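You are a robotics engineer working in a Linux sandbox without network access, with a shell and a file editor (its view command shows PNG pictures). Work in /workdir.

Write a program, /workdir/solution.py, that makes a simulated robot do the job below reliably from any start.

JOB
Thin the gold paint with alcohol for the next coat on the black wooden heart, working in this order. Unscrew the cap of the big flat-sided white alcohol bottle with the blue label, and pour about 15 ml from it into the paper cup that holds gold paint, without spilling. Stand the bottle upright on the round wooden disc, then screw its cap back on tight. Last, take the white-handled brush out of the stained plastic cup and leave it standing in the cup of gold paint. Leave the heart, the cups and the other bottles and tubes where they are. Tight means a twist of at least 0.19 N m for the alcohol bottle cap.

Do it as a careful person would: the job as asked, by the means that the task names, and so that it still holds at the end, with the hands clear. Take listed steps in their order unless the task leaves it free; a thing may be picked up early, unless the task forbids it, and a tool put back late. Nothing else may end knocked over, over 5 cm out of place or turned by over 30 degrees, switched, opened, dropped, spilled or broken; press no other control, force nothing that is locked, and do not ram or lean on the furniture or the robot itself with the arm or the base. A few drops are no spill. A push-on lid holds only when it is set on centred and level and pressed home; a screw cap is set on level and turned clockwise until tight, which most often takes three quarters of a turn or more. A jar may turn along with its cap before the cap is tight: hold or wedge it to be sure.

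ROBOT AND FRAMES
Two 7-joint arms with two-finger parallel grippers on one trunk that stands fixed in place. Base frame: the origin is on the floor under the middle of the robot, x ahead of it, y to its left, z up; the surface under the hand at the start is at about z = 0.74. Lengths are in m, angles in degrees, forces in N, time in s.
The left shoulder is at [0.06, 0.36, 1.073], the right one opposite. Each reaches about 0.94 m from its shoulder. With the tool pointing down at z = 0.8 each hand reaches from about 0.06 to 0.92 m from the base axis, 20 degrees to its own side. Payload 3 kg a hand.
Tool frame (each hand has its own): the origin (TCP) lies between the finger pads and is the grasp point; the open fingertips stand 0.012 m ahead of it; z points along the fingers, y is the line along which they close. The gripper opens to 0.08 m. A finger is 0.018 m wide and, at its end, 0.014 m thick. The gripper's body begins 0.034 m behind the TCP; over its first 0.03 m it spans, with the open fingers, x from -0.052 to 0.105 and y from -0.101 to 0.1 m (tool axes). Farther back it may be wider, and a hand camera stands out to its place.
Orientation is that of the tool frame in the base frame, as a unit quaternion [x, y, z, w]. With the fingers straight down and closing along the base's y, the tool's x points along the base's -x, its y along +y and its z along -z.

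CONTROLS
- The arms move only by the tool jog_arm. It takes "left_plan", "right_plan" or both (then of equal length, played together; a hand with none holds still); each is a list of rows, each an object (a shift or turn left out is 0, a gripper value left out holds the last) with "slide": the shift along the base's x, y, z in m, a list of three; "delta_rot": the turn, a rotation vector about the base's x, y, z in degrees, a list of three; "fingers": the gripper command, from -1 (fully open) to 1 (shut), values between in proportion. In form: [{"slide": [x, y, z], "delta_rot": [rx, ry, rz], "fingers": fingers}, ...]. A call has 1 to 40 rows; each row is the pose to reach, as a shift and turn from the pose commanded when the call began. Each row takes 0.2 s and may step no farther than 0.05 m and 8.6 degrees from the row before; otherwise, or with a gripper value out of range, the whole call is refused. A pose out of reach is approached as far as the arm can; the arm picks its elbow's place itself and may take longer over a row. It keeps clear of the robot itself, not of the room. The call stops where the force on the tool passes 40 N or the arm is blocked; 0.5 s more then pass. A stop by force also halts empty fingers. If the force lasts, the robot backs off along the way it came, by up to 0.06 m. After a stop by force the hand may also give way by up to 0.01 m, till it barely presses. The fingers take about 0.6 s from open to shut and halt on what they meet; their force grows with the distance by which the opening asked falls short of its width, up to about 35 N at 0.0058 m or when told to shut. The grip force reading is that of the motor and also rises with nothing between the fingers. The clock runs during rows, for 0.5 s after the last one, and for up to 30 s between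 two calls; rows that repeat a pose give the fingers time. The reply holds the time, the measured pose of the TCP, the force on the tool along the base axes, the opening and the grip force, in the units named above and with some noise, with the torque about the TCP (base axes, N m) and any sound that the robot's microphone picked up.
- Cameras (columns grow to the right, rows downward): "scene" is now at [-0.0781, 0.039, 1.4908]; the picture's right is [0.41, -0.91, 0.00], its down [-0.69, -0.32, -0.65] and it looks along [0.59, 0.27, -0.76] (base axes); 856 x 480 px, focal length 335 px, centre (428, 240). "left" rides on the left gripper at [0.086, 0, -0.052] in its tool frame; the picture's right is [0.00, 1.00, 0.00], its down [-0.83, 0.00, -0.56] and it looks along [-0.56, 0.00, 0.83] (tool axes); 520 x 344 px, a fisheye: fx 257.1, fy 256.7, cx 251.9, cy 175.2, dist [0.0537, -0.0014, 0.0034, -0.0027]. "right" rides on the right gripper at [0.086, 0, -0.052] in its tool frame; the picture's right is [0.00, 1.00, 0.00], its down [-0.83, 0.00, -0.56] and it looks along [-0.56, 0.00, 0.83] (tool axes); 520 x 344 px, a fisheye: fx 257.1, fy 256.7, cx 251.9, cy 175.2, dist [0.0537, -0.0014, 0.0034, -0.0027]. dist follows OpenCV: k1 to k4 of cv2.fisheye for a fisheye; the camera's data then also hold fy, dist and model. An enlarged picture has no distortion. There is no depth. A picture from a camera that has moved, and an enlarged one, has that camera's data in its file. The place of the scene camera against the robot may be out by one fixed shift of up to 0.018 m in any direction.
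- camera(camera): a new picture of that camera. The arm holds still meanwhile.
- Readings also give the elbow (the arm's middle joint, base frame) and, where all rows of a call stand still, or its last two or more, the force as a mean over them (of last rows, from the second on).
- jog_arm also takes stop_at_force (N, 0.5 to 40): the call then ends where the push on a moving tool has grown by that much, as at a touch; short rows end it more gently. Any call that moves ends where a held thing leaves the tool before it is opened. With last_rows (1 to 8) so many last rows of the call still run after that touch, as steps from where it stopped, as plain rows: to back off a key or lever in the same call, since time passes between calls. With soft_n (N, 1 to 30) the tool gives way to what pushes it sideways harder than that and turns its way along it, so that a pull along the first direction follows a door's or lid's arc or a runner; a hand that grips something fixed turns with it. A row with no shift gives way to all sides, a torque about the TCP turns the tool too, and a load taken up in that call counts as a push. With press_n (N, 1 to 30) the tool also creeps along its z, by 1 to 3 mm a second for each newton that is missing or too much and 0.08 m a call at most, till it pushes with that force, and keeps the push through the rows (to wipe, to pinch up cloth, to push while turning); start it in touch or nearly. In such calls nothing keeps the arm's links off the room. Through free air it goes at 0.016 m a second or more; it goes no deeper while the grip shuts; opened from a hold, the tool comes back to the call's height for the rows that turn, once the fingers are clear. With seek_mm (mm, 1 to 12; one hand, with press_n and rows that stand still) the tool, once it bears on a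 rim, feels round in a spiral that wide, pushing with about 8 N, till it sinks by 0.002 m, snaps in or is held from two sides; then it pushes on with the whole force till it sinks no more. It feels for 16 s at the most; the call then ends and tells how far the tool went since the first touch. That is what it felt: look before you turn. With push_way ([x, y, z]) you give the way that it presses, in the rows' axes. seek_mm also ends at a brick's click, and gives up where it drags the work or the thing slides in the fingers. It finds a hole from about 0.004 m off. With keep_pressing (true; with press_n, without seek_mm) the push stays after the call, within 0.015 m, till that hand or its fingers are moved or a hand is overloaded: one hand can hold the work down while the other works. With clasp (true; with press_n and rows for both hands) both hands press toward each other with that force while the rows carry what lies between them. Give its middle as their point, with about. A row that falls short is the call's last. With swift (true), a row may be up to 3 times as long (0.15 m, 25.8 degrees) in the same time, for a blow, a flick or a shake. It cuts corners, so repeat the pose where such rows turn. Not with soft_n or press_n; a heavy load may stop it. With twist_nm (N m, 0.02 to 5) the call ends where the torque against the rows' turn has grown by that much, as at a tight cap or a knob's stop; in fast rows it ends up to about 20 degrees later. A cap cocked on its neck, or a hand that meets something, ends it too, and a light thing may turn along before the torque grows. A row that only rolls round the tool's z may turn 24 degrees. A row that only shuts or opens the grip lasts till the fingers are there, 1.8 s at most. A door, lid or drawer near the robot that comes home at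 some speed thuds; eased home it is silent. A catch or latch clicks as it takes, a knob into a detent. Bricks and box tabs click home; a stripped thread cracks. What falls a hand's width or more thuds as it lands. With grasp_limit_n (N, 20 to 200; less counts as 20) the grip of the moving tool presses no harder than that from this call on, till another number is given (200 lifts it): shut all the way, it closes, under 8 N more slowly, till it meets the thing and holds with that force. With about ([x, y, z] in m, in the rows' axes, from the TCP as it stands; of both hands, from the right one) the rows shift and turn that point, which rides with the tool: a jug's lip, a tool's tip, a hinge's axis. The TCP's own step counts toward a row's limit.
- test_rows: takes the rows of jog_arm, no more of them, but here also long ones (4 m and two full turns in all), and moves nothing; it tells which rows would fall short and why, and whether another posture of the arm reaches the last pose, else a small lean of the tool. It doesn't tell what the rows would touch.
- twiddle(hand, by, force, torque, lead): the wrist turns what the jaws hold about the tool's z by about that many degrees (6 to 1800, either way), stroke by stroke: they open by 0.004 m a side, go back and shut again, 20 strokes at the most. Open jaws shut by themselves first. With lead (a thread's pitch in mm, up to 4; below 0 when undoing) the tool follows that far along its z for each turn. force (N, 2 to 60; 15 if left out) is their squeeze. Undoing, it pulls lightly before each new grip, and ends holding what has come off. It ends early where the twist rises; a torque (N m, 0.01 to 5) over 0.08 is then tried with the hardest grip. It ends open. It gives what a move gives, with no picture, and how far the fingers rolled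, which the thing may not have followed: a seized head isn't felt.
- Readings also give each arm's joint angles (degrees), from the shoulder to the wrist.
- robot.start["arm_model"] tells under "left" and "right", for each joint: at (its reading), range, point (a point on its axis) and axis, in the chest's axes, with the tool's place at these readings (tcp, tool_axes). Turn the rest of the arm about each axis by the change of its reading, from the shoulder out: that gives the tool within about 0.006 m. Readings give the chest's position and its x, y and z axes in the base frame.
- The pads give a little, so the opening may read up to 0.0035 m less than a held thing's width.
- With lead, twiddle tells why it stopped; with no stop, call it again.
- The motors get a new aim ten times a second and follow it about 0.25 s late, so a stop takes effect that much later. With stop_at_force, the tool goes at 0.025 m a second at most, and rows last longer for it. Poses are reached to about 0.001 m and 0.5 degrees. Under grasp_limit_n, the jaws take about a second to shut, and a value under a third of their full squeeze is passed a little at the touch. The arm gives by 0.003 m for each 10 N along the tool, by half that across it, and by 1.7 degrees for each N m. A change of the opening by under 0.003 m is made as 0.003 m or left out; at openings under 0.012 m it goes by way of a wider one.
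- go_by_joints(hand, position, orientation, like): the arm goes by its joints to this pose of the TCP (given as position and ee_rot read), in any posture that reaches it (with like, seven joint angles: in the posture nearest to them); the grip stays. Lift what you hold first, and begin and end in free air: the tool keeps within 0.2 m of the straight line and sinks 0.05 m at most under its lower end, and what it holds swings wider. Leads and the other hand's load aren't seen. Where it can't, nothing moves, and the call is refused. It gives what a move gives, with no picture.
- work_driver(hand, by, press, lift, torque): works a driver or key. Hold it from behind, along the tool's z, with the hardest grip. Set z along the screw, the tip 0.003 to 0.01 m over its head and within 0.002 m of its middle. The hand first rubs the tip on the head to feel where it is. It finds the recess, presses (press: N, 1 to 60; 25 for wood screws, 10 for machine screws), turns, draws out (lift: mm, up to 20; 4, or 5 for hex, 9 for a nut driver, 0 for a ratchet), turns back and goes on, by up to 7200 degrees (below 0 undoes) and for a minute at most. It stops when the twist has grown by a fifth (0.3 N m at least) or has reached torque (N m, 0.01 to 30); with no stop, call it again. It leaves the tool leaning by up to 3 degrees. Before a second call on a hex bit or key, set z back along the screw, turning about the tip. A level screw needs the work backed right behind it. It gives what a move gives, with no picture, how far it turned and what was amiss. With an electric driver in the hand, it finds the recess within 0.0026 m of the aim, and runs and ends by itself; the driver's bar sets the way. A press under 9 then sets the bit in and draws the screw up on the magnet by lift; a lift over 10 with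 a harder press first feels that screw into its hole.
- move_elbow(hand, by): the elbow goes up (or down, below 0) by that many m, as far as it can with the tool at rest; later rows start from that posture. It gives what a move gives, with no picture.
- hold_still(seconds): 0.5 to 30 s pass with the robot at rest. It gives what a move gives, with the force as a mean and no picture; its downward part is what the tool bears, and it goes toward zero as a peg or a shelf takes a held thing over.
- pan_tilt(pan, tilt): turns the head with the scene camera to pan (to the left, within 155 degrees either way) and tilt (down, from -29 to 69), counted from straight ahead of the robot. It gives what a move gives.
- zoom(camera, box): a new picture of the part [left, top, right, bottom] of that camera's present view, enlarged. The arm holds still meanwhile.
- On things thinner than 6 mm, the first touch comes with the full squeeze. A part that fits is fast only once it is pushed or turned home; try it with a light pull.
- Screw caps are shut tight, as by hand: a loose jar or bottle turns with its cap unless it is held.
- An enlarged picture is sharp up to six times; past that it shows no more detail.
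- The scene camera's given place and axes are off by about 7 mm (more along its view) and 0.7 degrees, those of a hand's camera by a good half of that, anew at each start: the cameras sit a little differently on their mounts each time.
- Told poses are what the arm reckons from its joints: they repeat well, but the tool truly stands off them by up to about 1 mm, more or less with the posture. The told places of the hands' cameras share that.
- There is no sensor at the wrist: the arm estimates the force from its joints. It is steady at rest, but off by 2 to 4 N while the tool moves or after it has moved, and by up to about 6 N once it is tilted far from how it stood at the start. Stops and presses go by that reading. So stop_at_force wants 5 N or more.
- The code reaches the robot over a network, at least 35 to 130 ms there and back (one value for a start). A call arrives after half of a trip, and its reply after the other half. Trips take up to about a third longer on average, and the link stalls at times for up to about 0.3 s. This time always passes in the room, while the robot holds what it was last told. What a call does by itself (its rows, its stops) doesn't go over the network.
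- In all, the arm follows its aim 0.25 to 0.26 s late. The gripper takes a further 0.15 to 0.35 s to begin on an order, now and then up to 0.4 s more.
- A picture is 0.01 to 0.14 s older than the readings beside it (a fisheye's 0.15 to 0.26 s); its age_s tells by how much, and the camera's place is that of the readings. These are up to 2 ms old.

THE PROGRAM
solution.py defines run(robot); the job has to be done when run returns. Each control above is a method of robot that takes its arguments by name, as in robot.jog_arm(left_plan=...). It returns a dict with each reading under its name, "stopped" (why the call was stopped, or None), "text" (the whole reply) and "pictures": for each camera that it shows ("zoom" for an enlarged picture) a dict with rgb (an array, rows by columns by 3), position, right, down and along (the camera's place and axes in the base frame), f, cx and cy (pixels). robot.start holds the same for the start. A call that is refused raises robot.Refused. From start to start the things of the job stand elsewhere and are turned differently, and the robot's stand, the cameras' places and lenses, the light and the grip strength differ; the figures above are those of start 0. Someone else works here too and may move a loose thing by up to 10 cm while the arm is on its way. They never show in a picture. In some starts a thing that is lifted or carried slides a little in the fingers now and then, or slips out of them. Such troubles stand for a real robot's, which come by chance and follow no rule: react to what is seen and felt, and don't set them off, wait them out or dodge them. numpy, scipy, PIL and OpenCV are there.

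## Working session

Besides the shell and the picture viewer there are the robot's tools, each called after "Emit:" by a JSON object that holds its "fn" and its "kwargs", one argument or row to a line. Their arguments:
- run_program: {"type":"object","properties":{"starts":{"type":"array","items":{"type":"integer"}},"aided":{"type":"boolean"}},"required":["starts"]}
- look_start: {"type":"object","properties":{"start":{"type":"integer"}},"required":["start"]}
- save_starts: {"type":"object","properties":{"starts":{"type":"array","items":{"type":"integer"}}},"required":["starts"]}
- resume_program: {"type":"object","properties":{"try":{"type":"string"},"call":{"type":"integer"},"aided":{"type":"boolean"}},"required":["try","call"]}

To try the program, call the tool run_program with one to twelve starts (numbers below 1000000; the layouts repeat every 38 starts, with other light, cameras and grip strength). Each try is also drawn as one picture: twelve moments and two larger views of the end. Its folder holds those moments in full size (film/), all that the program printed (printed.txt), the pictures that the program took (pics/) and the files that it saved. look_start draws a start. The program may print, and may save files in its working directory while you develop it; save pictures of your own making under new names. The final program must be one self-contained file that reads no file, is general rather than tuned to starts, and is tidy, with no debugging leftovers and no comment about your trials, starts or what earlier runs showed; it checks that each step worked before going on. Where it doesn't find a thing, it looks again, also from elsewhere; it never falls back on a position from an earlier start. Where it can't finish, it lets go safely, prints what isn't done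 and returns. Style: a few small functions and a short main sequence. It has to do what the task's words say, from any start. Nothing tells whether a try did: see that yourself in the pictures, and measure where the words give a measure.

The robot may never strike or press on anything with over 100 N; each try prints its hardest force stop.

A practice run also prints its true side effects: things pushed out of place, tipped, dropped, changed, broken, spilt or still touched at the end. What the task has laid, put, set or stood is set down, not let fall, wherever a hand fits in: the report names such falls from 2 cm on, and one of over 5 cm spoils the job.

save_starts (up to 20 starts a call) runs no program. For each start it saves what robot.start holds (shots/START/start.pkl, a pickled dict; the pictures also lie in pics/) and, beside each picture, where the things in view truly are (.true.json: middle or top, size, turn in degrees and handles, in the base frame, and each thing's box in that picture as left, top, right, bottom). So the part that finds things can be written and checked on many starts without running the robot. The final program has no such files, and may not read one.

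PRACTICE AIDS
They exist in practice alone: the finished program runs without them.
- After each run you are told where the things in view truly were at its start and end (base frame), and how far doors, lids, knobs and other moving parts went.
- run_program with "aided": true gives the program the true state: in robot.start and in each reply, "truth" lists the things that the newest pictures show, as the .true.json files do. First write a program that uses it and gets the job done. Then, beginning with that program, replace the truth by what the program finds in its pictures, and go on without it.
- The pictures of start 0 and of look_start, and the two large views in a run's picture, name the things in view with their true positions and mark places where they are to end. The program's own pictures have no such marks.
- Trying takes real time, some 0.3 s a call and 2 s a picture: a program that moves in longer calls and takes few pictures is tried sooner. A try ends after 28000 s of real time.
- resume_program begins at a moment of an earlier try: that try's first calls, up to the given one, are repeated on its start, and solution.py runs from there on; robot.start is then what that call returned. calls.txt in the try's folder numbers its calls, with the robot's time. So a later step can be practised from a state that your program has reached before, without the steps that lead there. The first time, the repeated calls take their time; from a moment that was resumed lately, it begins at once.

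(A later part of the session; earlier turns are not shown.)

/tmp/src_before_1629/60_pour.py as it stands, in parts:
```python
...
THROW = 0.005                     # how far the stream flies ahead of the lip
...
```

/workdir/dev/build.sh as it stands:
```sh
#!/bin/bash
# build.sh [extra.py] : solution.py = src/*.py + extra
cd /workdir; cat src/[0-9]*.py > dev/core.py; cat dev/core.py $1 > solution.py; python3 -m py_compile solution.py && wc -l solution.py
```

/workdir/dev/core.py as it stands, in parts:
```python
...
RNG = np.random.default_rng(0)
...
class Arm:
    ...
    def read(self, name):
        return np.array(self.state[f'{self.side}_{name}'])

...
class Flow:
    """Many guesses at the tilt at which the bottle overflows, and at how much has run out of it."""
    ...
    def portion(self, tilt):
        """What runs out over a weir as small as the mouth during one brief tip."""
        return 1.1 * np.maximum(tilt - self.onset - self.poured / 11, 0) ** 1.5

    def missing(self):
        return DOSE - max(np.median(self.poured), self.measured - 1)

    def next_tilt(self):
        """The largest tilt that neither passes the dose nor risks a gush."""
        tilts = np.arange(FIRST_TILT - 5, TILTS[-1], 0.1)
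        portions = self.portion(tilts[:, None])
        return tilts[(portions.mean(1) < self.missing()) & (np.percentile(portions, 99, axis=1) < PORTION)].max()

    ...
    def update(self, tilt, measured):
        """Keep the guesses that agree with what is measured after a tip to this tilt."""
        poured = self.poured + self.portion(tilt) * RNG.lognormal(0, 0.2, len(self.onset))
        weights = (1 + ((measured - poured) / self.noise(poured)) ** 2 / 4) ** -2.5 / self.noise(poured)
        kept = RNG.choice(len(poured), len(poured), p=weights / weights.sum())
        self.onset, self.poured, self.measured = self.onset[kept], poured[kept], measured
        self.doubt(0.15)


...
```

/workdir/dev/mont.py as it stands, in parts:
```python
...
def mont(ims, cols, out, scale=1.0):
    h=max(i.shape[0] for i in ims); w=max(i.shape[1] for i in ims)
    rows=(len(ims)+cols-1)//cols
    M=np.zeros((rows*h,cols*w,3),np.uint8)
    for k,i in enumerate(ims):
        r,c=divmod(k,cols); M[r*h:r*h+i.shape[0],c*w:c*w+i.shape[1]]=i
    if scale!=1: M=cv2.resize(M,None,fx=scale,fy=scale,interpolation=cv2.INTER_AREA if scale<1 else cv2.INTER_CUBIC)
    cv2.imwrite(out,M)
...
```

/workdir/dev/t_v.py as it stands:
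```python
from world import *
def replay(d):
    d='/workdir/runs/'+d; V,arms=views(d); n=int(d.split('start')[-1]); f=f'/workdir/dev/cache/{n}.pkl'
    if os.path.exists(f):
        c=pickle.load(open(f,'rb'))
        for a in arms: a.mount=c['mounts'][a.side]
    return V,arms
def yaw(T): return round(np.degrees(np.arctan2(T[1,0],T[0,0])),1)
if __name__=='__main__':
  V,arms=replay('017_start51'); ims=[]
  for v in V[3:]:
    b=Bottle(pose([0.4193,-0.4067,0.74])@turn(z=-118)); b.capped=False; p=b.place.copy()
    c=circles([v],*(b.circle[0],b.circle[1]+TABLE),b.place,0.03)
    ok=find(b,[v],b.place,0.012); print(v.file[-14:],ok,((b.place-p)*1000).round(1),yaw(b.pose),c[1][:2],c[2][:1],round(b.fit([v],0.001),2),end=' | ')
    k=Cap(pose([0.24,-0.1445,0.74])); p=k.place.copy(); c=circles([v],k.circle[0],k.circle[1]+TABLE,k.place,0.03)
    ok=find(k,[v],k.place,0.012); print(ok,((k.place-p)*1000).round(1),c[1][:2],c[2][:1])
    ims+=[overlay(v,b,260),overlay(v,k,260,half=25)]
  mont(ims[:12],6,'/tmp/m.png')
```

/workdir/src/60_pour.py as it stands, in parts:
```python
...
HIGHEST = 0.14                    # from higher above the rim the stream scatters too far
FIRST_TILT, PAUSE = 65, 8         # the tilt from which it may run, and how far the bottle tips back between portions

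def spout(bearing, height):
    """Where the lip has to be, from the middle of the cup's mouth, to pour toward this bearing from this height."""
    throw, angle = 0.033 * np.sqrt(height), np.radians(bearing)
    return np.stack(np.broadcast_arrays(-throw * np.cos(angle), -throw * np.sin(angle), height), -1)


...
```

View /tmp/m.png

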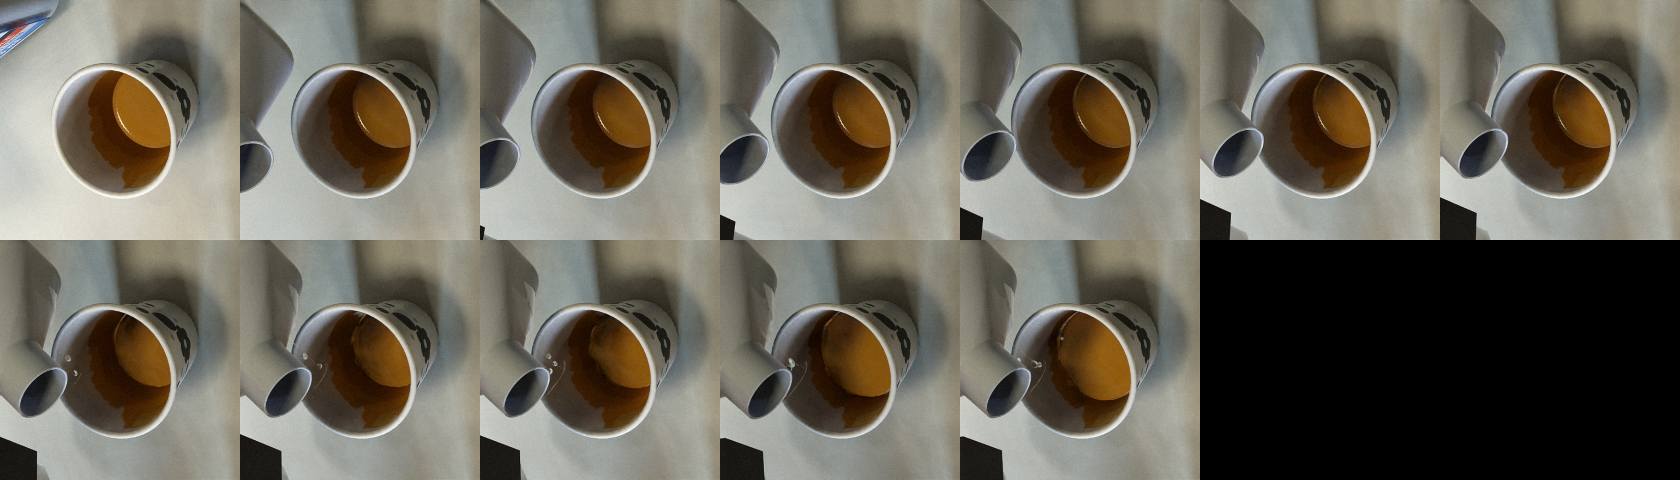

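```bash
cd /workdir; cat > /tmp/e5.py <<'EOF'
import sys; sys.path.insert(0,'/tmp'); from sub import *
sub('60_pour.py',"max(np.median(self.poured), self.measured - 1)","max(np.median(self.poured), self.measured - 0.3)")
sub('60_pour.py','''        """Keep the guesses that agree with what is measured after a tip to this tilt."""
        poured = self.poured + self.portion(tilt) * RNG.lognormal(0, 0.2, len(self.onset))
        weights = (1 + ((measured - poured)''','''        """Keep the guesses that agree with what is measured after a tip to this tilt; the first drops may dent the surface."""
        poured = self.poured + self.portion(tilt) * RNG.lognormal(0, 0.2, len(self.onset))
        weights = (1 + ((abs(measured) - poured)''')
EOF
python3 /tmp/e5.py; dev/build.sh; cd dev; cat > t_fl9.py <<'EOF'
from core import *
rng=np.random.default_rng(1); import time
for name,dip,false in(('plain',0,0),('dip',3,0),('false dip',0,-1.5)):
  R=[]
  for k in range(14):
    onset=rng.uniform(72,92); V=0; f=Flow(0,1500); big=0
    for n in range(40):
        if f.missing()<1: break
        t=f.next_tilt(); p=1.1*max(t-onset-V/11,0)**1.5*rng.lognormal(0,0.25); V+=p; big=max(big,p)
        f.update(t,V+rng.normal(0,0.2+min(0.3*V,1.2))-dip*(0.2<V<6)+false*(n>1))
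    R.append((V,n,big))
  R=np.array(R); print(name,R[:,0].round(0),R[:,1].max(),R[:,2].max().round(1),flush=True)
EOF
timeout 60 /tmp/py t_fl9.py; cd ..; python3 -c "import ast;ast.parse(open('solution.py').read())"; tail -3 solution.py
```

```text
2085 solution.py
plain [16. 15. 14. 16. 11. 14. 17. 14. 15. 18. 20. 15. 16. 17.] 17.0 7.4
dip [15. 15. 15. 15. 15. 17. 14. 14. 16. 16. 13. 18. 15. 16.] 18.0 10.1
false dip [18. 16. 15. 16. 15. 15. 16. 19. 16. 17. 17. 16. 17. 18.] 32.0 8.8
            print('Not done:', '; '.join(name for name, _ in steps[i:]))
            return
    print('All steps are done.')
```

Emit:
{"fn": "run_program", "kwargs": {
  "starts": [152,126,129,131,137]
}}

```text
start 152: the program ran to its end; ended at 1064 s after 620 calls; force stops 0; side effects: none; picture: runs/048_start152/film.png
truly, at the start (base frame, m): alcohol bottle middle [0.82, 0.558, 0.823], turned -83.0 degrees; gold paint cup middle [0.539, 0.195, 0.768], turned -119.0 degrees; round blank middle [0.524, -0.097, 0.743], turned -38.0 degrees; art brush middle [0.77, 0.393, 0.814], turned -136.0 degrees; tote lid middle [0.304, 0.655, 0.886], turned -50.0 degrees; texture paste tube middle [0.63, 0.332, 0.837], turned -146.0 degrees; red paint tube middle [0.611, 0.271, 0.83], turned -142.0 degrees; red stir stick middle [0.659, 0.158, 0.791], turned 25.0 degrees; pearl paint flip lid middle [0.746, 0.042, 0.836], turned to -0.0 degrees (shut 0.0, open 150.0); red paint cup middle [0.653, 0.175, 0.768], turned 39.0 degrees; pearl paint cap middle [0.746, 0.042, 0.824], turned 40.0 degrees; tube cap middle [0.63, 0.332, 0.754], turned -146.0 degrees; storage tote middle [0.304, 0.655, 0.737], turned -50.0 degrees
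truly, at the end (base frame, m): alcohol bottle middle [0.524, -0.096, 0.829], turned 135.0 degrees; gold paint cup middle [0.539, 0.195, 0.768], turned -119.0 degrees; round blank middle [0.525, -0.097, 0.743], turned -38.0 degrees; art brush middle [0.554, 0.17, 0.811], turned 148.0 degrees; tote lid middle [0.304, 0.655, 0.886], turned -50.0 degrees
truly, parts that move: pearl paint flip lid turns from 0 (shut) to 150 (open) degrees: -0 at the start, -0 to -0 on the way, -0 at the end; gold paint flip lid turns from 0 (shut) to 150 (open) degrees: -0 at the start, -0 to -0 on the way, -0 at the end; box lid turns from 0 (shut) to 170 (open) degrees: -0 at the start, -0 to -0 on the way, -0 at the end
Poured: the cup shows 14.2 ml more.
Capped: it turns no farther after 442 degrees.
All steps are done.

start 126: the program ran to its end; ended at 1318 s after 755 calls; force stops 0; side effects: none; picture: runs/048_start126/film.png
truly, at the start (base frame, m): alcohol bottle middle [0.948, 0.221, 0.823], turned 156.0 degrees; gold paint cup middle [0.818, -0.014, 0.768], turned -93.0 degrees; round blank middle [0.296, 0.155, 0.743], turned 127.0 degrees; art brush middle [0.872, 0.133, 0.814], turned 179.0 degrees; gold paint flip lid middle [0.582, -0.154, 0.836], turned to -0.0 degrees (shut 0.0, open 150.0); gold paint cap middle [0.582, -0.154, 0.824], turned -1.0 degrees; pearl paint flip lid middle [0.607, -0.098, 0.836], turned to -0.0 degrees (shut 0.0, open 150.0); pearl paint cap middle [0.607, -0.098, 0.824], turned -5.0 degrees; red paint tube middle [0.673, 0.16, 0.83], turned 173.0 degrees; gold paint bottle middle [0.582, -0.154, 0.784], turned -1.0 degrees; pearl paint bottle middle [0.607, -0.098, 0.784], turned -5.0 degrees; texture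 paste tube middle [0.73, 0.189, 0.837], turned 169.0 degrees; red stir stick middle [0.627, 0.046, 0.791], turned -20.0 degrees; tube cap middle [0.673, 0.16, 0.751], turned 173.0 degrees; red paint cup middle [0.635, 0.061, 0.768], turned -6.0 degrees; portion cup middle [0.744, -0.17, 0.766], turned 161.0 degrees
truly, at the end (base frame, m): alcohol bottle middle [0.295, 0.154, 0.829], turned 177.0 degrees; gold paint cup middle [0.818, -0.014, 0.768], turned -93.0 degrees; round blank middle [0.296, 0.155, 0.743], turned 127.0 degrees; art brush middle [0.803, -0.039, 0.812], turned 96.0 degrees; tote lid middle [0.575, 0.645, 0.886], turned -90.0 degrees
truly, parts that move: gold paint flip lid turns from 0 (shut) to 150 (open) degrees: -0 at the start, -0 to -0 on the way, -0 at the end; pearl paint flip lid turns from 0 (shut) to 150 (open) degrees: -0 at the start, -0 to -0 on the way, -0 at the end; alcohol sprayer trigger turns from 0 (shut) to 20 (open) degrees: -0 at the start, -0 to -0 on the way, -0 at the end; medium pump slides from 0 (shut) to 13 (open) mm: -0 at the start, -0 to -0 on the way, -0 at the end; box lid turns from 0 (shut) to 170 (open) degrees: -0 at the start, -0 to -0 on the way, -0 at the end
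Poured: the cup shows 16.6 ml more.
Trouble: the cap has slipped out of the fingers.
Capped: it turns no farther after 445 degrees.
All steps are done.

start 129: the program ran to its end; ended at 1074 s after 632 calls; force stops 0; side effects: none; picture: runs/048_start129/film.png
truly, at the start (base frame, m): alcohol bottle middle [0.914, 0.07, 0.823], turned 148.0 degrees; gold paint cup middle [0.787, 0.017, 0.768], turned -4.0 degrees; round blank middle [0.27, -0.056, 0.743], turned -87.0 degrees; art brush middle [0.822, 0.133, 0.814], turned 179.0 degrees; gold paint flip lid middle [0.532, -0.154, 0.836], turned to -0.0 degrees (shut 0.0, open 150.0); gold paint cap middle [0.532, -0.154, 0.824], turned -1.0 degrees; pearl paint flip lid middle [0.557, -0.098, 0.836], turned to -0.0 degrees (shut 0.0, open 150.0); pearl paint cap middle [0.557, -0.098, 0.824], turned -5.0 degrees; gold paint bottle middle [0.532, -0.154, 0.784], turned -1.0 degrees; pearl paint bottle middle [0.557, -0.098, 0.784], turned -5.0 degrees; red paint tube middle [0.623, 0.16, 0.83], turned 173.0 degrees; texture paste tube middle [0.68, 0.189, 0.837], turned 169.0 degrees; red stir stick middle [0.577, 0.046, 0.791], turned -20.0 degrees; portion cup middle [0.694, -0.171, 0.766], turned 161.0 degrees; tube cap middle [0.623, 0.16, 0.751], turned 173.0 degrees; red paint cup middle [0.585, 0.061, 0.768], turned -6.0 degrees
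truly, at the end (base frame, m): alcohol bottle middle [0.27, -0.055, 0.829], turned 163.0 degrees; gold paint cup middle [0.787, 0.017, 0.768], turned -4.0 degrees; round blank middle [0.269, -0.056, 0.743], turned -87.0 degrees; art brush middle [0.764, -0.001, 0.812], turned 110.0 degrees; tote lid middle [0.525, 0.645, 0.886], turned -90.0 degrees
truly, parts that move: gold paint flip lid turns from 0 (shut) to 150 (open) degrees: -0 at the start, -0 to -0 on the way, -0 at the end; pearl paint flip lid turns from 0 (shut) to 150 (open) degrees: -0 at the start, -0 to -0 on the way, -0 at the end; alcohol sprayer trigger turns from 0 (shut) to 20 (open) degrees: -0 at the start, -0 to -0 on the way, -0 at the end; medium pump slides from 0 (shut) to 13 (open) mm: -0 at the start, -0 to -0 on the way, -0 at the end; box lid turns from 0 (shut) to 170 (open) degrees: -0 at the start, -0 to -0 on the way, -0 at the end
Poured: the cup shows 14.4 ml more.
Capped: it turns no farther after 443 degrees.
All steps are done.

start 131: the program ran to its end; ended at 1132 s after 697 calls; force stops 0; side effects: none; picture: runs/048_start131/film.png
truly, at the start (base frame, m): alcohol bottle middle [0.237, -0.344, 0.823], turned 101.0 degrees; gold paint cup middle [0.49, -0.324, 0.768], turned 2.0 degrees; round blank middle [0.91, -0.36, 0.743], turned 123.0 degrees; art brush middle [0.428, -0.483, 0.814], turned -1.0 degrees; alcohol bottle cap middle [0.237, -0.344, 0.902], turned 101.0 degrees; stained cup middle [0.428, -0.457, 0.771], turned 159.0 degrees; silver stir stick middle [0.518, -0.454, 0.791], turned -93.0 degrees; painted heart middle [0.503, -0.093, 0.795], turned 90.0 degrees; texture paste tube middle [0.571, -0.539, 0.837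], turned -11.0 degrees; silver paint cup middle [0.536, -0.455, 0.768], turned 166.0 degrees; portion cup middle [0.436, -0.028, 0.766], turned -37.0 degrees; gold paint flip lid middle [0.718, -0.196, 0.836], turned to -0.0 degrees (shut 0.0, open 150.0); red paint tube middle [0.627, -0.51, 0.83], turned -7.0 degrees; gold paint cap middle [0.718, -0.196, 0.824], turned 180.0 degrees; portion cup middle [0.556, -0.179, 0.766], turned -19.0 degrees; pearl paint flip lid middle [0.693, -0.252, 0.836], turned to -0.0 degrees (shut 0.0, open 150.0)
truly, at the end (base frame, m): alcohol bottle middle [0.908, -0.364, 0.829], turned -43.0 degrees; gold paint cup middle [0.49, -0.324, 0.768], turned 2.0 degrees; round blank middle [0.914, -0.361, 0.743], turned 117.0 degrees; art brush middle [0.505, -0.349, 0.811], turned 36.0 degrees; medium pump middle [0.31, 0.4, 0.935], slid to -0.0 (shut 0.0, open 0.013); alcohol sprayer trigger middle [0.285, 0.244, 0.92], turned to -0.0 degrees (shut 0.0, open 20.0); heat tool switch middle [0.425, 0.485, 0.799], turned to 9.0 degrees (shut 9.0, open -9.0); medium bottle middle [0.295, 0.4, 0.822], turned 90.0 degrees; alcohol sprayer middle [0.285, 0.275, 0.852], turned 90.0 degrees
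truly, parts that move: gold paint flip lid turns from 0 (shut) to 150 (open) degrees: -0 at the start, -0 to -0 on the way, -0 at the end; pearl paint flip lid turns from 0 (shut) to 150 (open) degrees: -0 at the start, -0 to -0 on the way, -0 at the end; medium pump slides from 0 (shut) to 13 (open) mm: -0 at the start, -0 to -0 on the way, -0 at the end; alcohol sprayer trigger turns from 0 (shut) to 20 (open) degrees: -0 at the start, -0 to -0 on the way, -0 at the end; heat tool switch turns from 9 (shut) to -9 (open) degrees: 9 at the start, 9 to 9 on the way, 9 at the end; kitchen scale tare button slides from 0 (shut) to 2 (open) mm: -0 at the start, -0 to -0 on the way, -0 at the end; blue paint flip lid turns from 0 (shut) to 150 (open) degrees: -0 at the start, -0 to -0 on the way, -0 at the end; white paint flip lid turns from 0 (shut) to 150 (open) degrees: -0 at the start, -0 to -0 on the way, -0 at the end
Poured: the cup shows 14.4 ml more.
Capped: it turns no farther after 438 degrees.
All steps are done.

start 137: the program ran to its end; ended at 1064 s after 623 calls; force stops 0; side effects: something was spilt; picture: runs/048_start137/film.png
truly, at the start (base frame, m): alcohol bottle middle [0.796, 0.039, 0.823], turned 161.0 degrees; gold paint cup middle [0.773, 0.285, 0.768], turned 157.0 degrees; round blank middle [0.269, 0.159, 0.743], turned -92.0 degrees; art brush middle [0.822, 0.183, 0.814], turned 179.0 degrees; gold paint flip lid middle [0.532, -0.104, 0.836], turned to -0.0 degrees (shut 0.0, open 150.0); pearl paint flip lid middle [0.557, -0.048, 0.836], turned to -0.0 degrees (shut 0.0, open 150.0); gold paint cap middle [0.532, -0.104, 0.824], turned -1.0 degrees; pearl paint cap middle [0.557, -0.048, 0.824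], turned -5.0 degrees; alcohol bottle cap middle [0.796, 0.039, 0.902], turned 161.0 degrees; gold paint bottle middle [0.532, -0.104, 0.784], turned -1.0 degrees; pearl paint bottle middle [0.557, -0.048, 0.784], turned -5.0 degrees; portion cup middle [0.694, -0.121, 0.766], turned 161.0 degrees; red paint tube middle [0.623, 0.21, 0.83], turned 173.0 degrees; texture paste tube middle [0.68, 0.239, 0.837], turned 169.0 degrees; painted heart middle [0.747, -0.207, 0.795], turned -90.0 degrees; portion cup middle [0.691, -0.249, 0.766], turned 157.0 degrees
truly, at the end (base frame, m): alcohol bottle middle [0.269, 0.159, 0.829], turned 13.0 degrees; gold paint cup middle [0.773, 0.285, 0.768], turned 157.0 degrees; round blank middle [0.269, 0.159, 0.743], turned -92.0 degrees; art brush middle [0.799, 0.271, 0.812], turned 116.0 degrees; tote lid middle [0.525, 0.695, 0.886], turned -90.0 degrees
truly, parts that move: gold paint flip lid turns from 0 (shut) to 150 (open) degrees: -0 at the start, -0 to -0 on the way, -0 at the end; pearl paint flip lid turns from 0 (shut) to 150 (open) degrees: -0 at the start, -0 to -0 on the way, -0 at the end; alcohol sprayer trigger turns from 0 (shut) to 20 (open) degrees: -0 at the start, -0 to -0 on the way, -0 at the end; medium pump slides from 0 (shut) to 13 (open) mm: -0 at the start, -0 to -0 on the way, -0 at the end; heat tool switch turns from 9 (shut) to -9 (open) degrees: 9 at the start, 9 to 9 on the way, 9 at the end
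Trouble: the left arm finds no clear way.
Trouble: the left arm finds no clear way.
Poured: the cup shows 14.1 ml more.
Capped: it turns no farther after 448 degrees.
All steps are done.
```

```bash
cd /workdir/dev; cat > t_137.py <<'EOF'
from t_v import *
fs=sorted(glob.glob('/workdir/runs/048_start137/pics/*_zoom.png'),key=lambda f:int(os.path.basename(f).split('_')[0]))
ims=[]
for f in fs[-44:-6]:
    im=cv2.resize(cv2.imread(f),(200,200)); cv2.putText(im,os.path.basename(f)[:3],(3,15),0,0.5,(0,0,255),1); ims.append(im)
mont(ims,10,'/tmp/m.png')
EOF
/tmp/py t_137.py; grep -i -r "spil" ../runs/048_start137/*.txt ../runs/048_start137/*.json 2>/dev/null | cut -c1-300 | head
```

```text
(no output)
```

View /tmp/m.png

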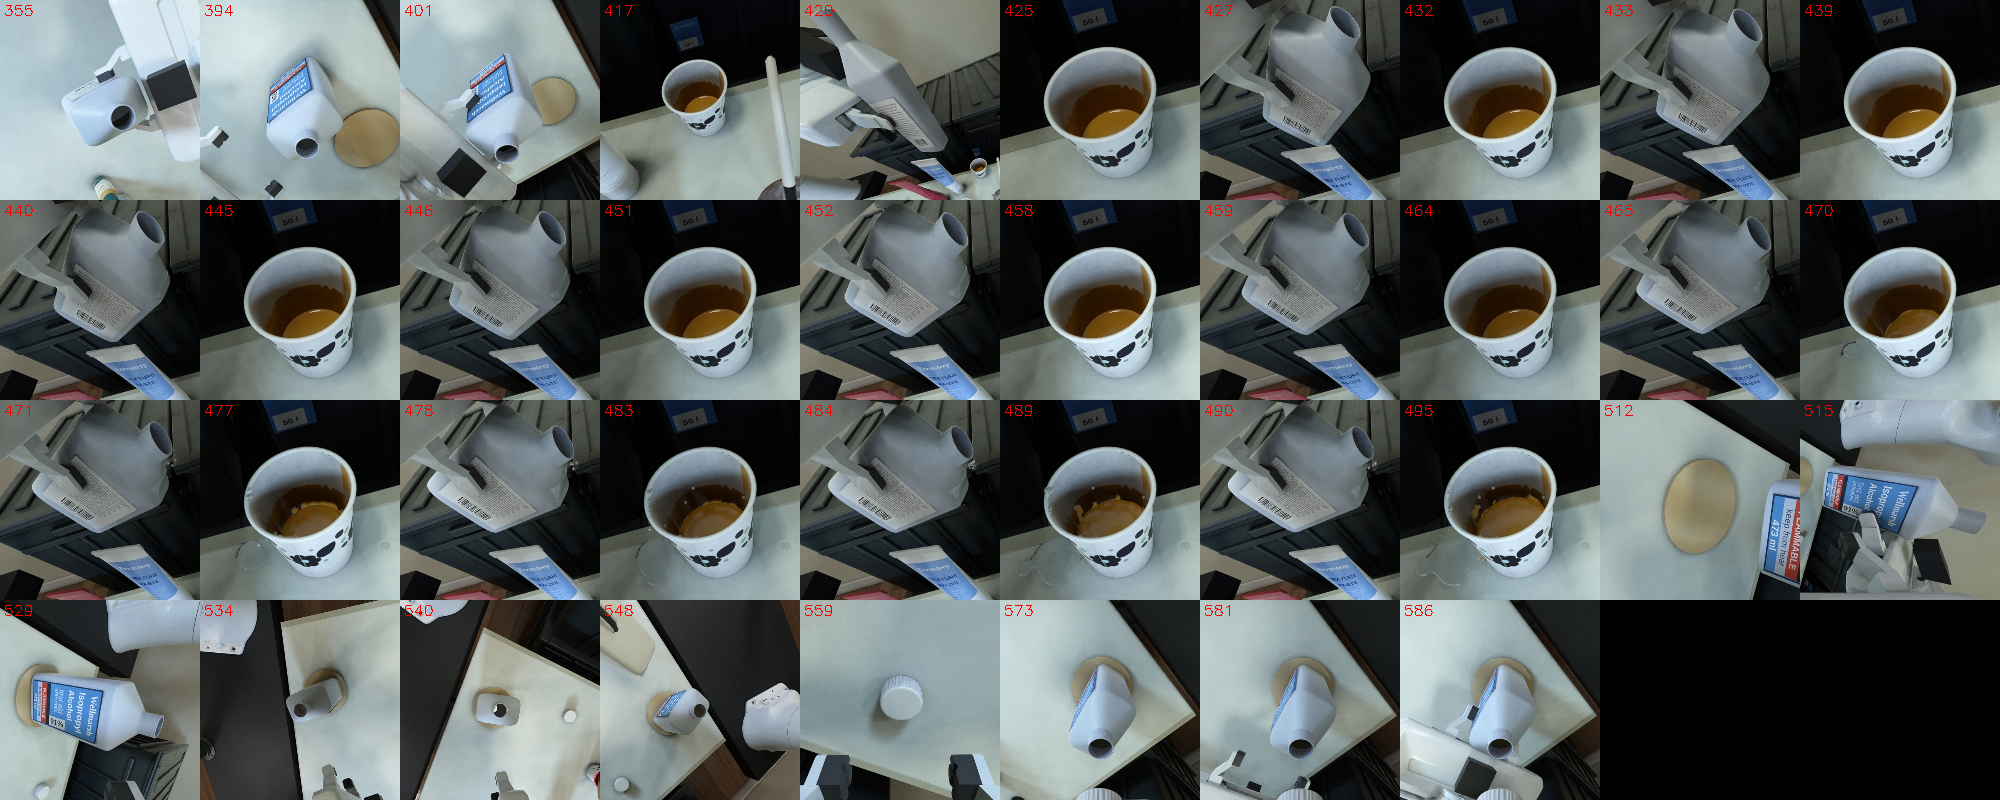

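```bash
cd /workdir; cp solution.py /tmp/solution_048.py; cat > /tmp/e6.py <<'EOF'
import sys; sys.path.insert(0,'/tmp'); from sub import *
sub('60_pour.py','''    throw, angle = 0.033 * np.sqrt(height), np.radians(bearing)
    return np.stack(np.broadcast_arrays(-throw * np.cos(angle), -throw * np.sin(angle), height), -1)''','''    angle = np.radians(bearing)
    return np.stack(np.broadcast_arrays(-THROW * np.cos(angle), -THROW * np.sin(angle), height), -1)''')
sub('60_pour.py','''FIRST_TILT, PAUSE =''','''THROW = 0.006                     # how far ahead of the lip a slow stream comes down
FIRST_TILT, PAUSE =''')
EOF
python3 /tmp/e6.py; dev/build.sh; python3 -c "
import solution as s, numpy as np
print(s.spout(40,0.16), s.spout(np.array([[0],[90]]),np.ones((2,3))).shape)"
```

```text
2086 solution.py
[-0.00459627 -0.00385673  0.16      ] (2, 3, 3)
```

Emit:
{"fn": "run_program", "kwargs": {
  "starts": [175,140,141]
}}

```text
start 175: the program ran to its end; ended at 1036 s after 610 calls; force stops 0; side effects: spilled 4 ml or g; something was spilt; picture: runs/049_start175/film.png
truly, at the start (base frame, m): alcohol bottle middle [0.796, 0.039, 0.823], turned 161.0 degrees; gold paint cup middle [0.773, 0.285, 0.768], turned 157.0 degrees; round blank middle [0.269, 0.159, 0.743], turned -92.0 degrees; art brush middle [0.822, 0.183, 0.814], turned 179.0 degrees; gold paint flip lid middle [0.532, -0.104, 0.836], turned to -0.0 degrees (shut 0.0, open 150.0); pearl paint flip lid middle [0.557, -0.048, 0.836], turned to -0.0 degrees (shut 0.0, open 150.0); gold paint cap middle [0.532, -0.104, 0.824], turned -1.0 degrees; pearl paint cap middle [0.557, -0.048, 0.824], turned -5.0 degrees; gold paint bottle middle [0.532, -0.104, 0.784],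 turned -1.0 degrees; pearl paint bottle middle [0.557, -0.048, 0.784], turned -5.0 degrees; alcohol bottle cap middle [0.796, 0.039, 0.902], turned 161.0 degrees; portion cup middle [0.694, -0.121, 0.766], turned 161.0 degrees; red paint tube middle [0.623, 0.21, 0.83], turned 173.0 degrees; red stir stick middle [0.577, 0.096, 0.791], turned -20.0 degrees; painted heart middle [0.747, -0.207, 0.795], turned -90.0 degrees; portion cup middle [0.691, -0.249, 0.766], turned 157.0 degrees
truly, at the end (base frame, m): alcohol bottle middle [0.269, 0.156, 0.829], turned 13.0 degrees; gold paint cup middle [0.773, 0.285, 0.768], turned 157.0 degrees; round blank middle [0.269, 0.159, 0.743], turned -92.0 degrees; art brush middle [0.787, 0.31, 0.812], turned -154.0 degrees; tote lid middle [0.525, 0.695, 0.886], turned -90.0 degrees
truly, parts that move: gold paint flip lid turns from 0 (shut) to 150 (open) degrees: -0 at the start, -0 to -0 on the way, -0 at the end; pearl paint flip lid turns from 0 (shut) to 150 (open) degrees: -0 at the start, -0 to -0 on the way, -0 at the end; alcohol sprayer trigger turns from 0 (shut) to 20 (open) degrees: -0 at the start, -0 to -0 on the way, -0 at the end; medium pump slides from 0 (shut) to 13 (open) mm: -0 at the start, -0 to -0 on the way, -0 at the end; heat tool switch turns from 9 (shut) to -9 (open) degrees: 9 at the start, 9 to 9 on the way, 9 at the end; box lid turns from 0 (shut) to 170 (open) degrees: -0 at the start, -0 to -0 on the way, -0 at the end
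Poured: the cup shows 22.2 ml more.
Capped: it turns no farther after 449 degrees.
All steps are done.

start 140: the program ran to its end; ended at 1173 s after 732 calls; force stops 0; side effects: none; picture: runs/049_start140/film.png
truly, at the start (base frame, m): alcohol bottle middle [0.349, -0.261, 0.823], turned 124.0 degrees; gold paint cup middle [0.539, -0.278, 0.768], turned 25.0 degrees; round blank middle [0.905, -0.105, 0.743], turned -110.0 degrees; art brush middle [0.478, -0.433, 0.814], turned -1.0 degrees; alcohol bottle cap middle [0.349, -0.261, 0.902], turned 124.0 degrees; painted heart middle [0.553, -0.043, 0.795], turned 90.0 degrees; stained cup middle [0.478, -0.407, 0.771], turned 159.0 degrees; portion cup middle [0.486, 0.022, 0.766], turned -37.0 degrees; portion cup middle [0.495, -0.138, 0.766], turned -28.0 degrees; silver stir stick middle [0.568, -0.403, 0.791], turned -93.0 degrees; texture paste tube middle [0.62, -0.489, 0.837], turned -11.0 degrees; alcohol sprayer trigger middle [0.335, 0.294, 0.92], turned to -0.0 degrees (shut 0.0, open 20.0); portion cup middle [0.606, -0.129, 0.766], turned -19.0 degrees; silver paint cup middle [0.586, -0.405, 0.768], turned 166.0 degrees; red paint tube middle [0.677, -0.46, 0.83], turned -7.0 degrees; tube cap middle [0.62, -0.489, 0.754], turned -11.0 degrees
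truly, at the end (base frame, m): alcohol bottle middle [0.905, -0.106, 0.829], turned 148.0 degrees; gold paint cup middle [0.539, -0.278, 0.768], turned 25.0 degrees; round blank middle [0.906, -0.106, 0.743], turned -116.0 degrees; art brush middle [0.568, -0.277, 0.812], turned 36.0 degrees; medium pump middle [0.36, 0.45, 0.935], slid to -0.0 (shut 0.0, open 0.013); alcohol sprayer trigger middle [0.335, 0.294, 0.92], turned to -0.0 degrees (shut 0.0, open 20.0); medium bottle middle [0.345, 0.45, 0.822], turned 90.0 degrees; alcohol sprayer middle [0.335, 0.325, 0.852], turned 90.0 degrees; heat tool plug middle [0.299, 0.62, 0.835], turned 90.0 degrees; heat tool switch middle [0.475, 0.535, 0.799], turned to 9.0 degrees (shut 9.0, open -9.0)
truly, parts that move: alcohol sprayer trigger turns from 0 (shut) to 20 (open) degrees: -0 at the start, -0 to -0 on the way, -0 at the end; medium pump slides from 0 (shut) to 13 (open) mm: -0 at the start, -0 to -0 on the way, -0 at the end; heat tool switch turns from 9 (shut) to -9 (open) degrees: 9 at the start, 9 to 9 on the way, 9 at the end; pearl paint flip lid turns from 0 (shut) to 150 (open) degrees: -0 at the start, -0 to -0 on the way, -0 at the end; gold paint flip lid turns from 0 (shut) to 150 (open) degrees: -0 at the start, -0 to -0 on the way, -0 at the end; kitchen scale tare button slides from 0 (shut) to 2 (open) mm: -0 at the start, -0 to -0 on the way, -0 at the end; box lid turns from 0 (shut) to 170 (open) degrees: -0 at the start, -0 to -0 on the way, -0 at the end
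Poured: the cup shows 15.8 ml more.
Capped: it turns no farther after 470 degrees.
All steps are done.

start 141: the program ran to its end; ended at 1141 s after 688 calls; force stops 0; side effects: none; picture: runs/049_start141/film.png
truly, at the start (base frame, m): alcohol bottle middle [0.862, 0.549, 0.823], turned 116.0 degrees; gold paint cup middle [0.498, 0.255, 0.768], turned -55.0 degrees; round blank middle [0.508, -0.13, 0.743], turned 30.0 degrees; art brush middle [0.77, 0.393, 0.814], turned -136.0 degrees; tote lid middle [0.304, 0.655, 0.886], turned -50.0 degrees; pearl paint flip lid middle [0.746, 0.042, 0.836], turned to -0.0 degrees (shut 0.0, open 150.0); pearl paint cap middle [0.746, 0.042, 0.824], turned 40.0 degrees; red stir stick middle [0.658, 0.158, 0.791], turned 25.0 degrees; red paint tube middle [0.61, 0.271, 0.83], turned -142.0 degrees; gold paint flip lid middle [0.768, -0.015, 0.836], turned to -0.0 degrees (shut 0.0, open 150.0); gold paint cap middle [0.768, -0.015, 0.824], turned 45.0 degrees; red paint cup middle [0.653, 0.175, 0.768], turned 39.0 degrees; texture paste tube middle [0.63, 0.332, 0.837], turned -146.0 degrees; storage tote middle [0.304, 0.655, 0.737], turned -50.0 degrees; pearl paint bottle middle [0.746, 0.042, 0.784], turned 40.0 degrees; gold paint bottle middle [0.768, -0.015, 0.784], turned 45.0 degrees
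truly, at the end (base frame, m): alcohol bottle middle [0.508, -0.131, 0.829], turned 103.0 degrees; gold paint cup middle [0.498, 0.255, 0.768], turned -55.0 degrees; round blank middle [0.508, -0.13, 0.743], turned 30.0 degrees; art brush middle [0.515, 0.231, 0.812], turned -155.0 degrees; tote lid middle [0.304, 0.655, 0.886], turned -50.0 degrees
truly, parts that move: pearl paint flip lid turns from 0 (shut) to 150 (open) degrees: -0 at the start, -0 to -0 on the way, -0 at the end; gold paint flip lid turns from 0 (shut) to 150 (open) degrees: -0 at the start, -0 to -0 on the way, -0 at the end; box lid turns from 0 (shut) to 170 (open) degrees: -0 at the start, -0 to -0 on the way, -0 at the end
Poured: the cup shows 16.3 ml more.
Capped: it turns no farther after 443 degrees.
All steps are done.
```

```bash
cd /workdir/dev; sed -i 's/048_start137/049_start175/' t_137.py; /tmp/py t_137.py; cd ..; /tmp/py - <<'EOF'
import cv2, numpy as np
runs=['047_start122','048_start152','048_start126','048_start129','048_start131','049_start140','049_start141','049_start175']
ims=[]
for r in runs:
    im=cv2.imread(f'/workdir/runs/{r}/film.png')[600:,:]; im=cv2.resize(im,(960,300)); cv2.putText(im,r,(5,20),0,0.7,(0,0,255),2); ims.append(im)
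cv2.imwrite('/tmp/m2.png',np.vstack([np.hstack(ims[i:i+2]) for i in range(0,8,2)]))
EOF
python3 - <<'EOF'
import ast,re
src=open('/workdir/solution.py').read(); t=ast.parse(src)
names=[n.name for n in ast.walk(t) if isinstance(n,(ast.FunctionDef,ast.ClassDef))]+[x.id for n in t.body if isinstance(n,ast.Assign) for x in ast.walk(n.targets[0]) if isinstance(x,ast.Name)]
print('unused',[n for n in set(names) if len(re.findall(r'\b'+n+r'\b',src))<2 and n!='run' and not n.startswith('__')])
print('suspect',re.findall(r'.*(?:open\(|pickle|truth|imwrite|TODO|debug).*',src))
EOF
```

```text
unused []
suspect []
```

View /tmp/m.png

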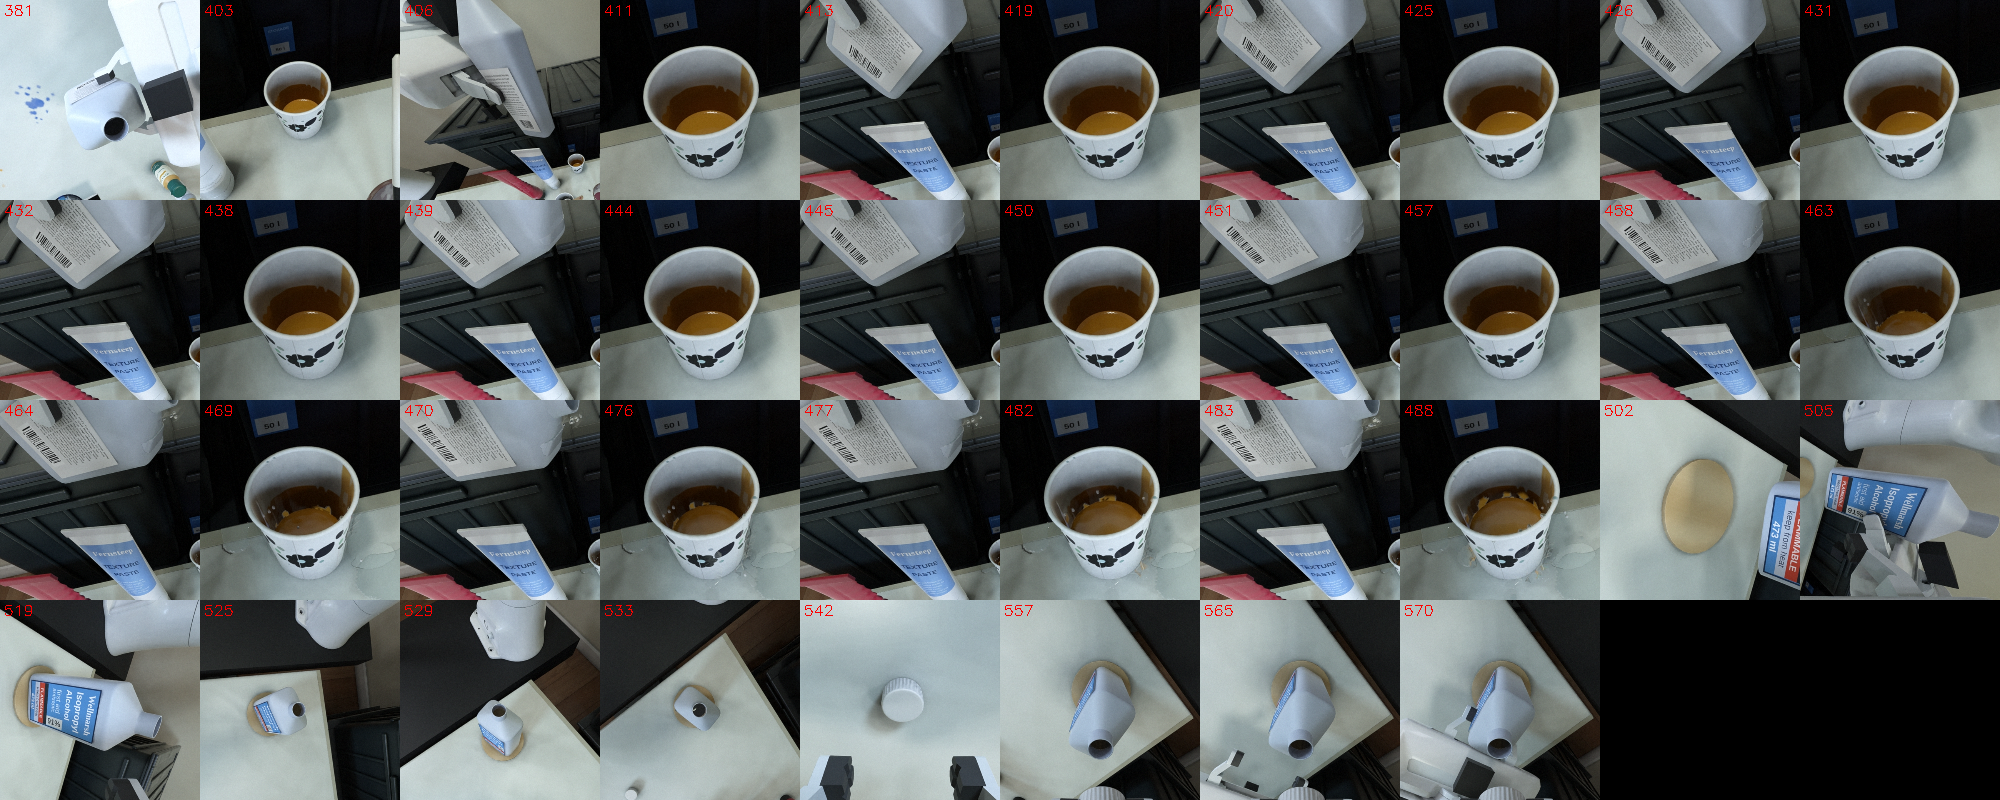

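View /tmp/m2.png

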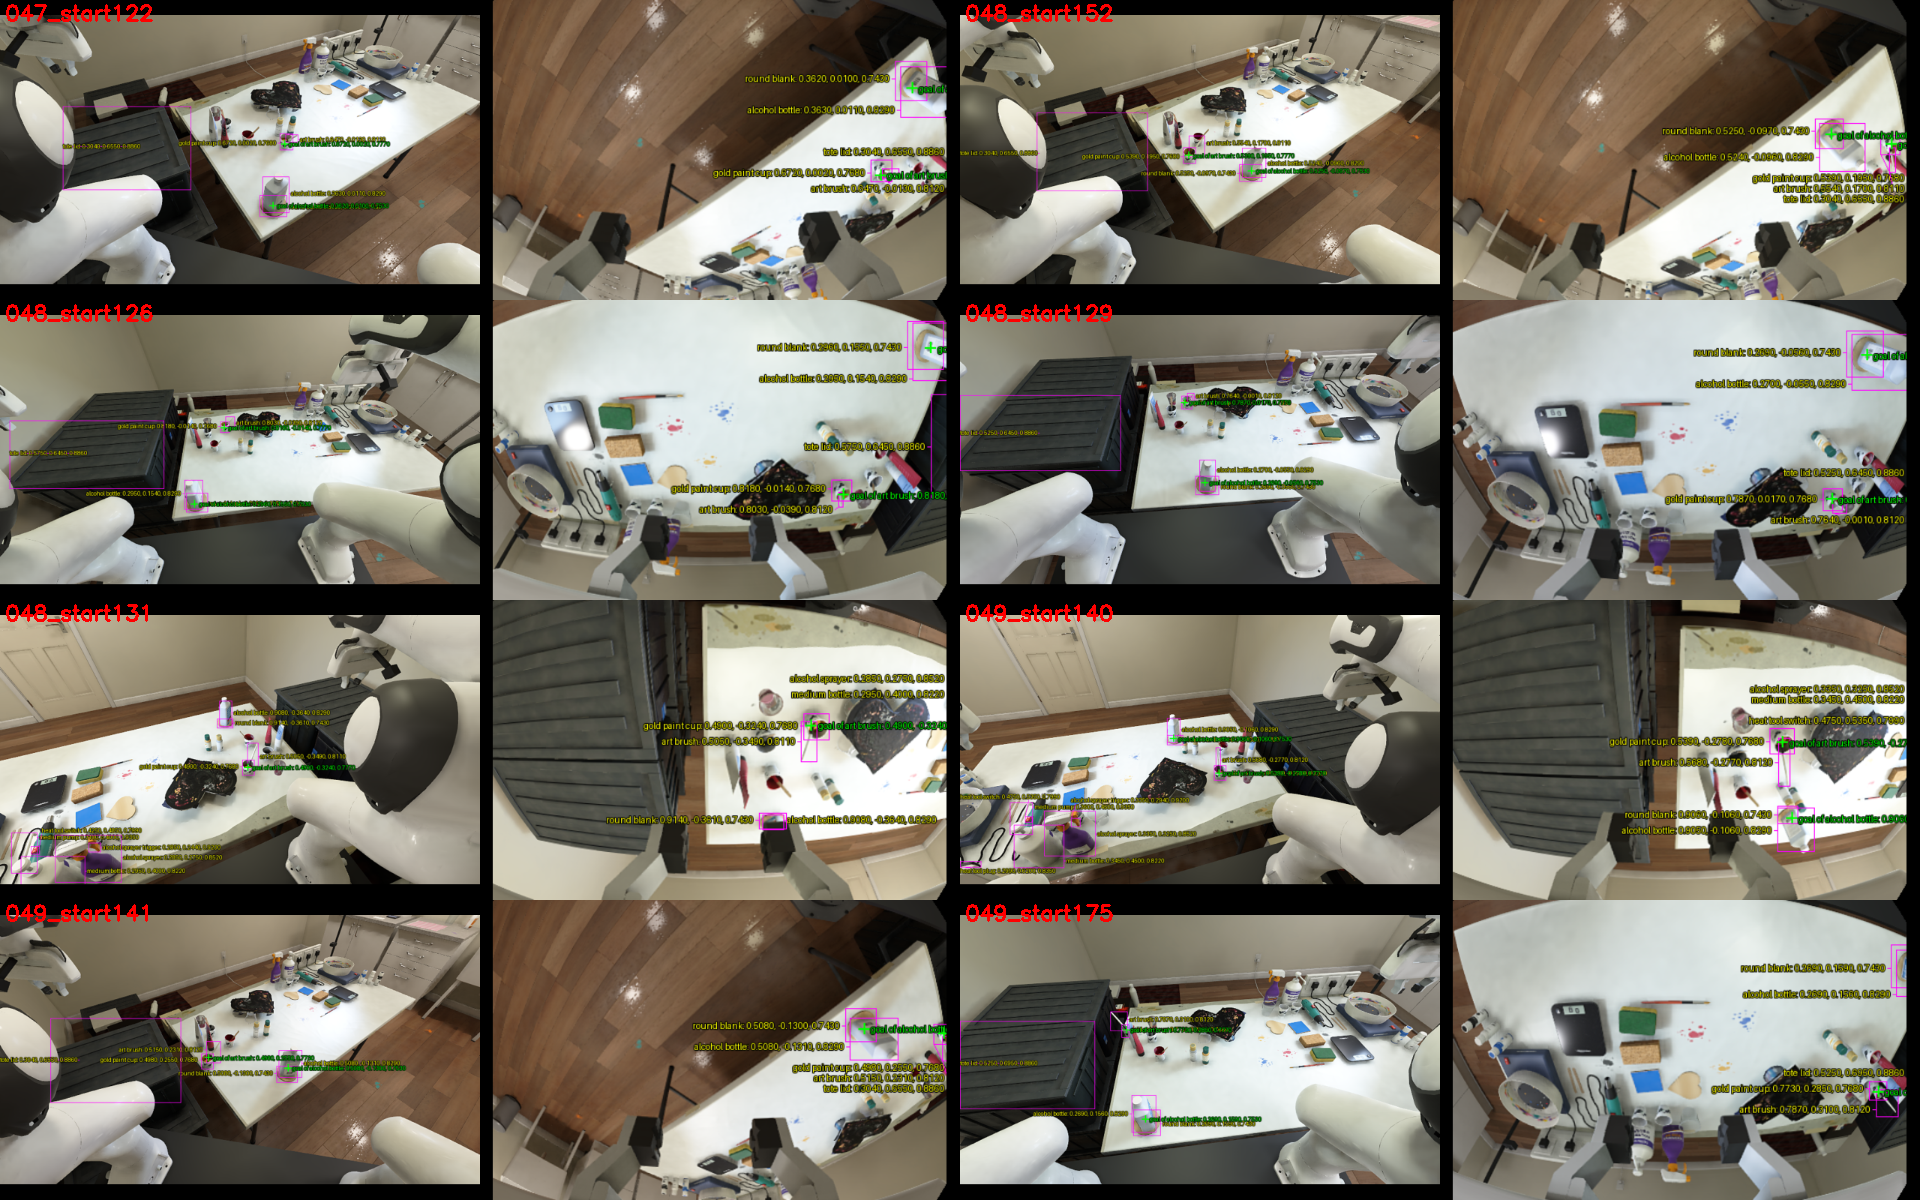

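```bash
cd /workdir; cat > /tmp/e7.py <<'EOF'
import sys; sys.path.insert(0,'/tmp'); from sub import *
sub('60_pour.py','''    angle = np.radians(bearing)
    return np.stack(np.broadcast_arrays(-THROW * np.cos(angle), -THROW * np.sin(angle), height), -1)''','''    throw, angle = 0.033 * np.sqrt(height), np.radians(bearing)
    return np.stack(np.broadcast_arrays(-throw * np.cos(angle), -throw * np.sin(angle), height), -1)''')
sub('60_pour.py','''THROW = 0.006                     # how far ahead of the lip a slow stream comes down
''','')
EOF
python3 /tmp/e7.py; dev/build.sh; cmp solution.py /tmp/solution_048.py && echo identical to the version of run 048; python3 -c "import solution; print(solution.run)"
```

```text
2085 solution.py
identical to the version of run 048
<function run at 0x7f042ccc96c0>
```

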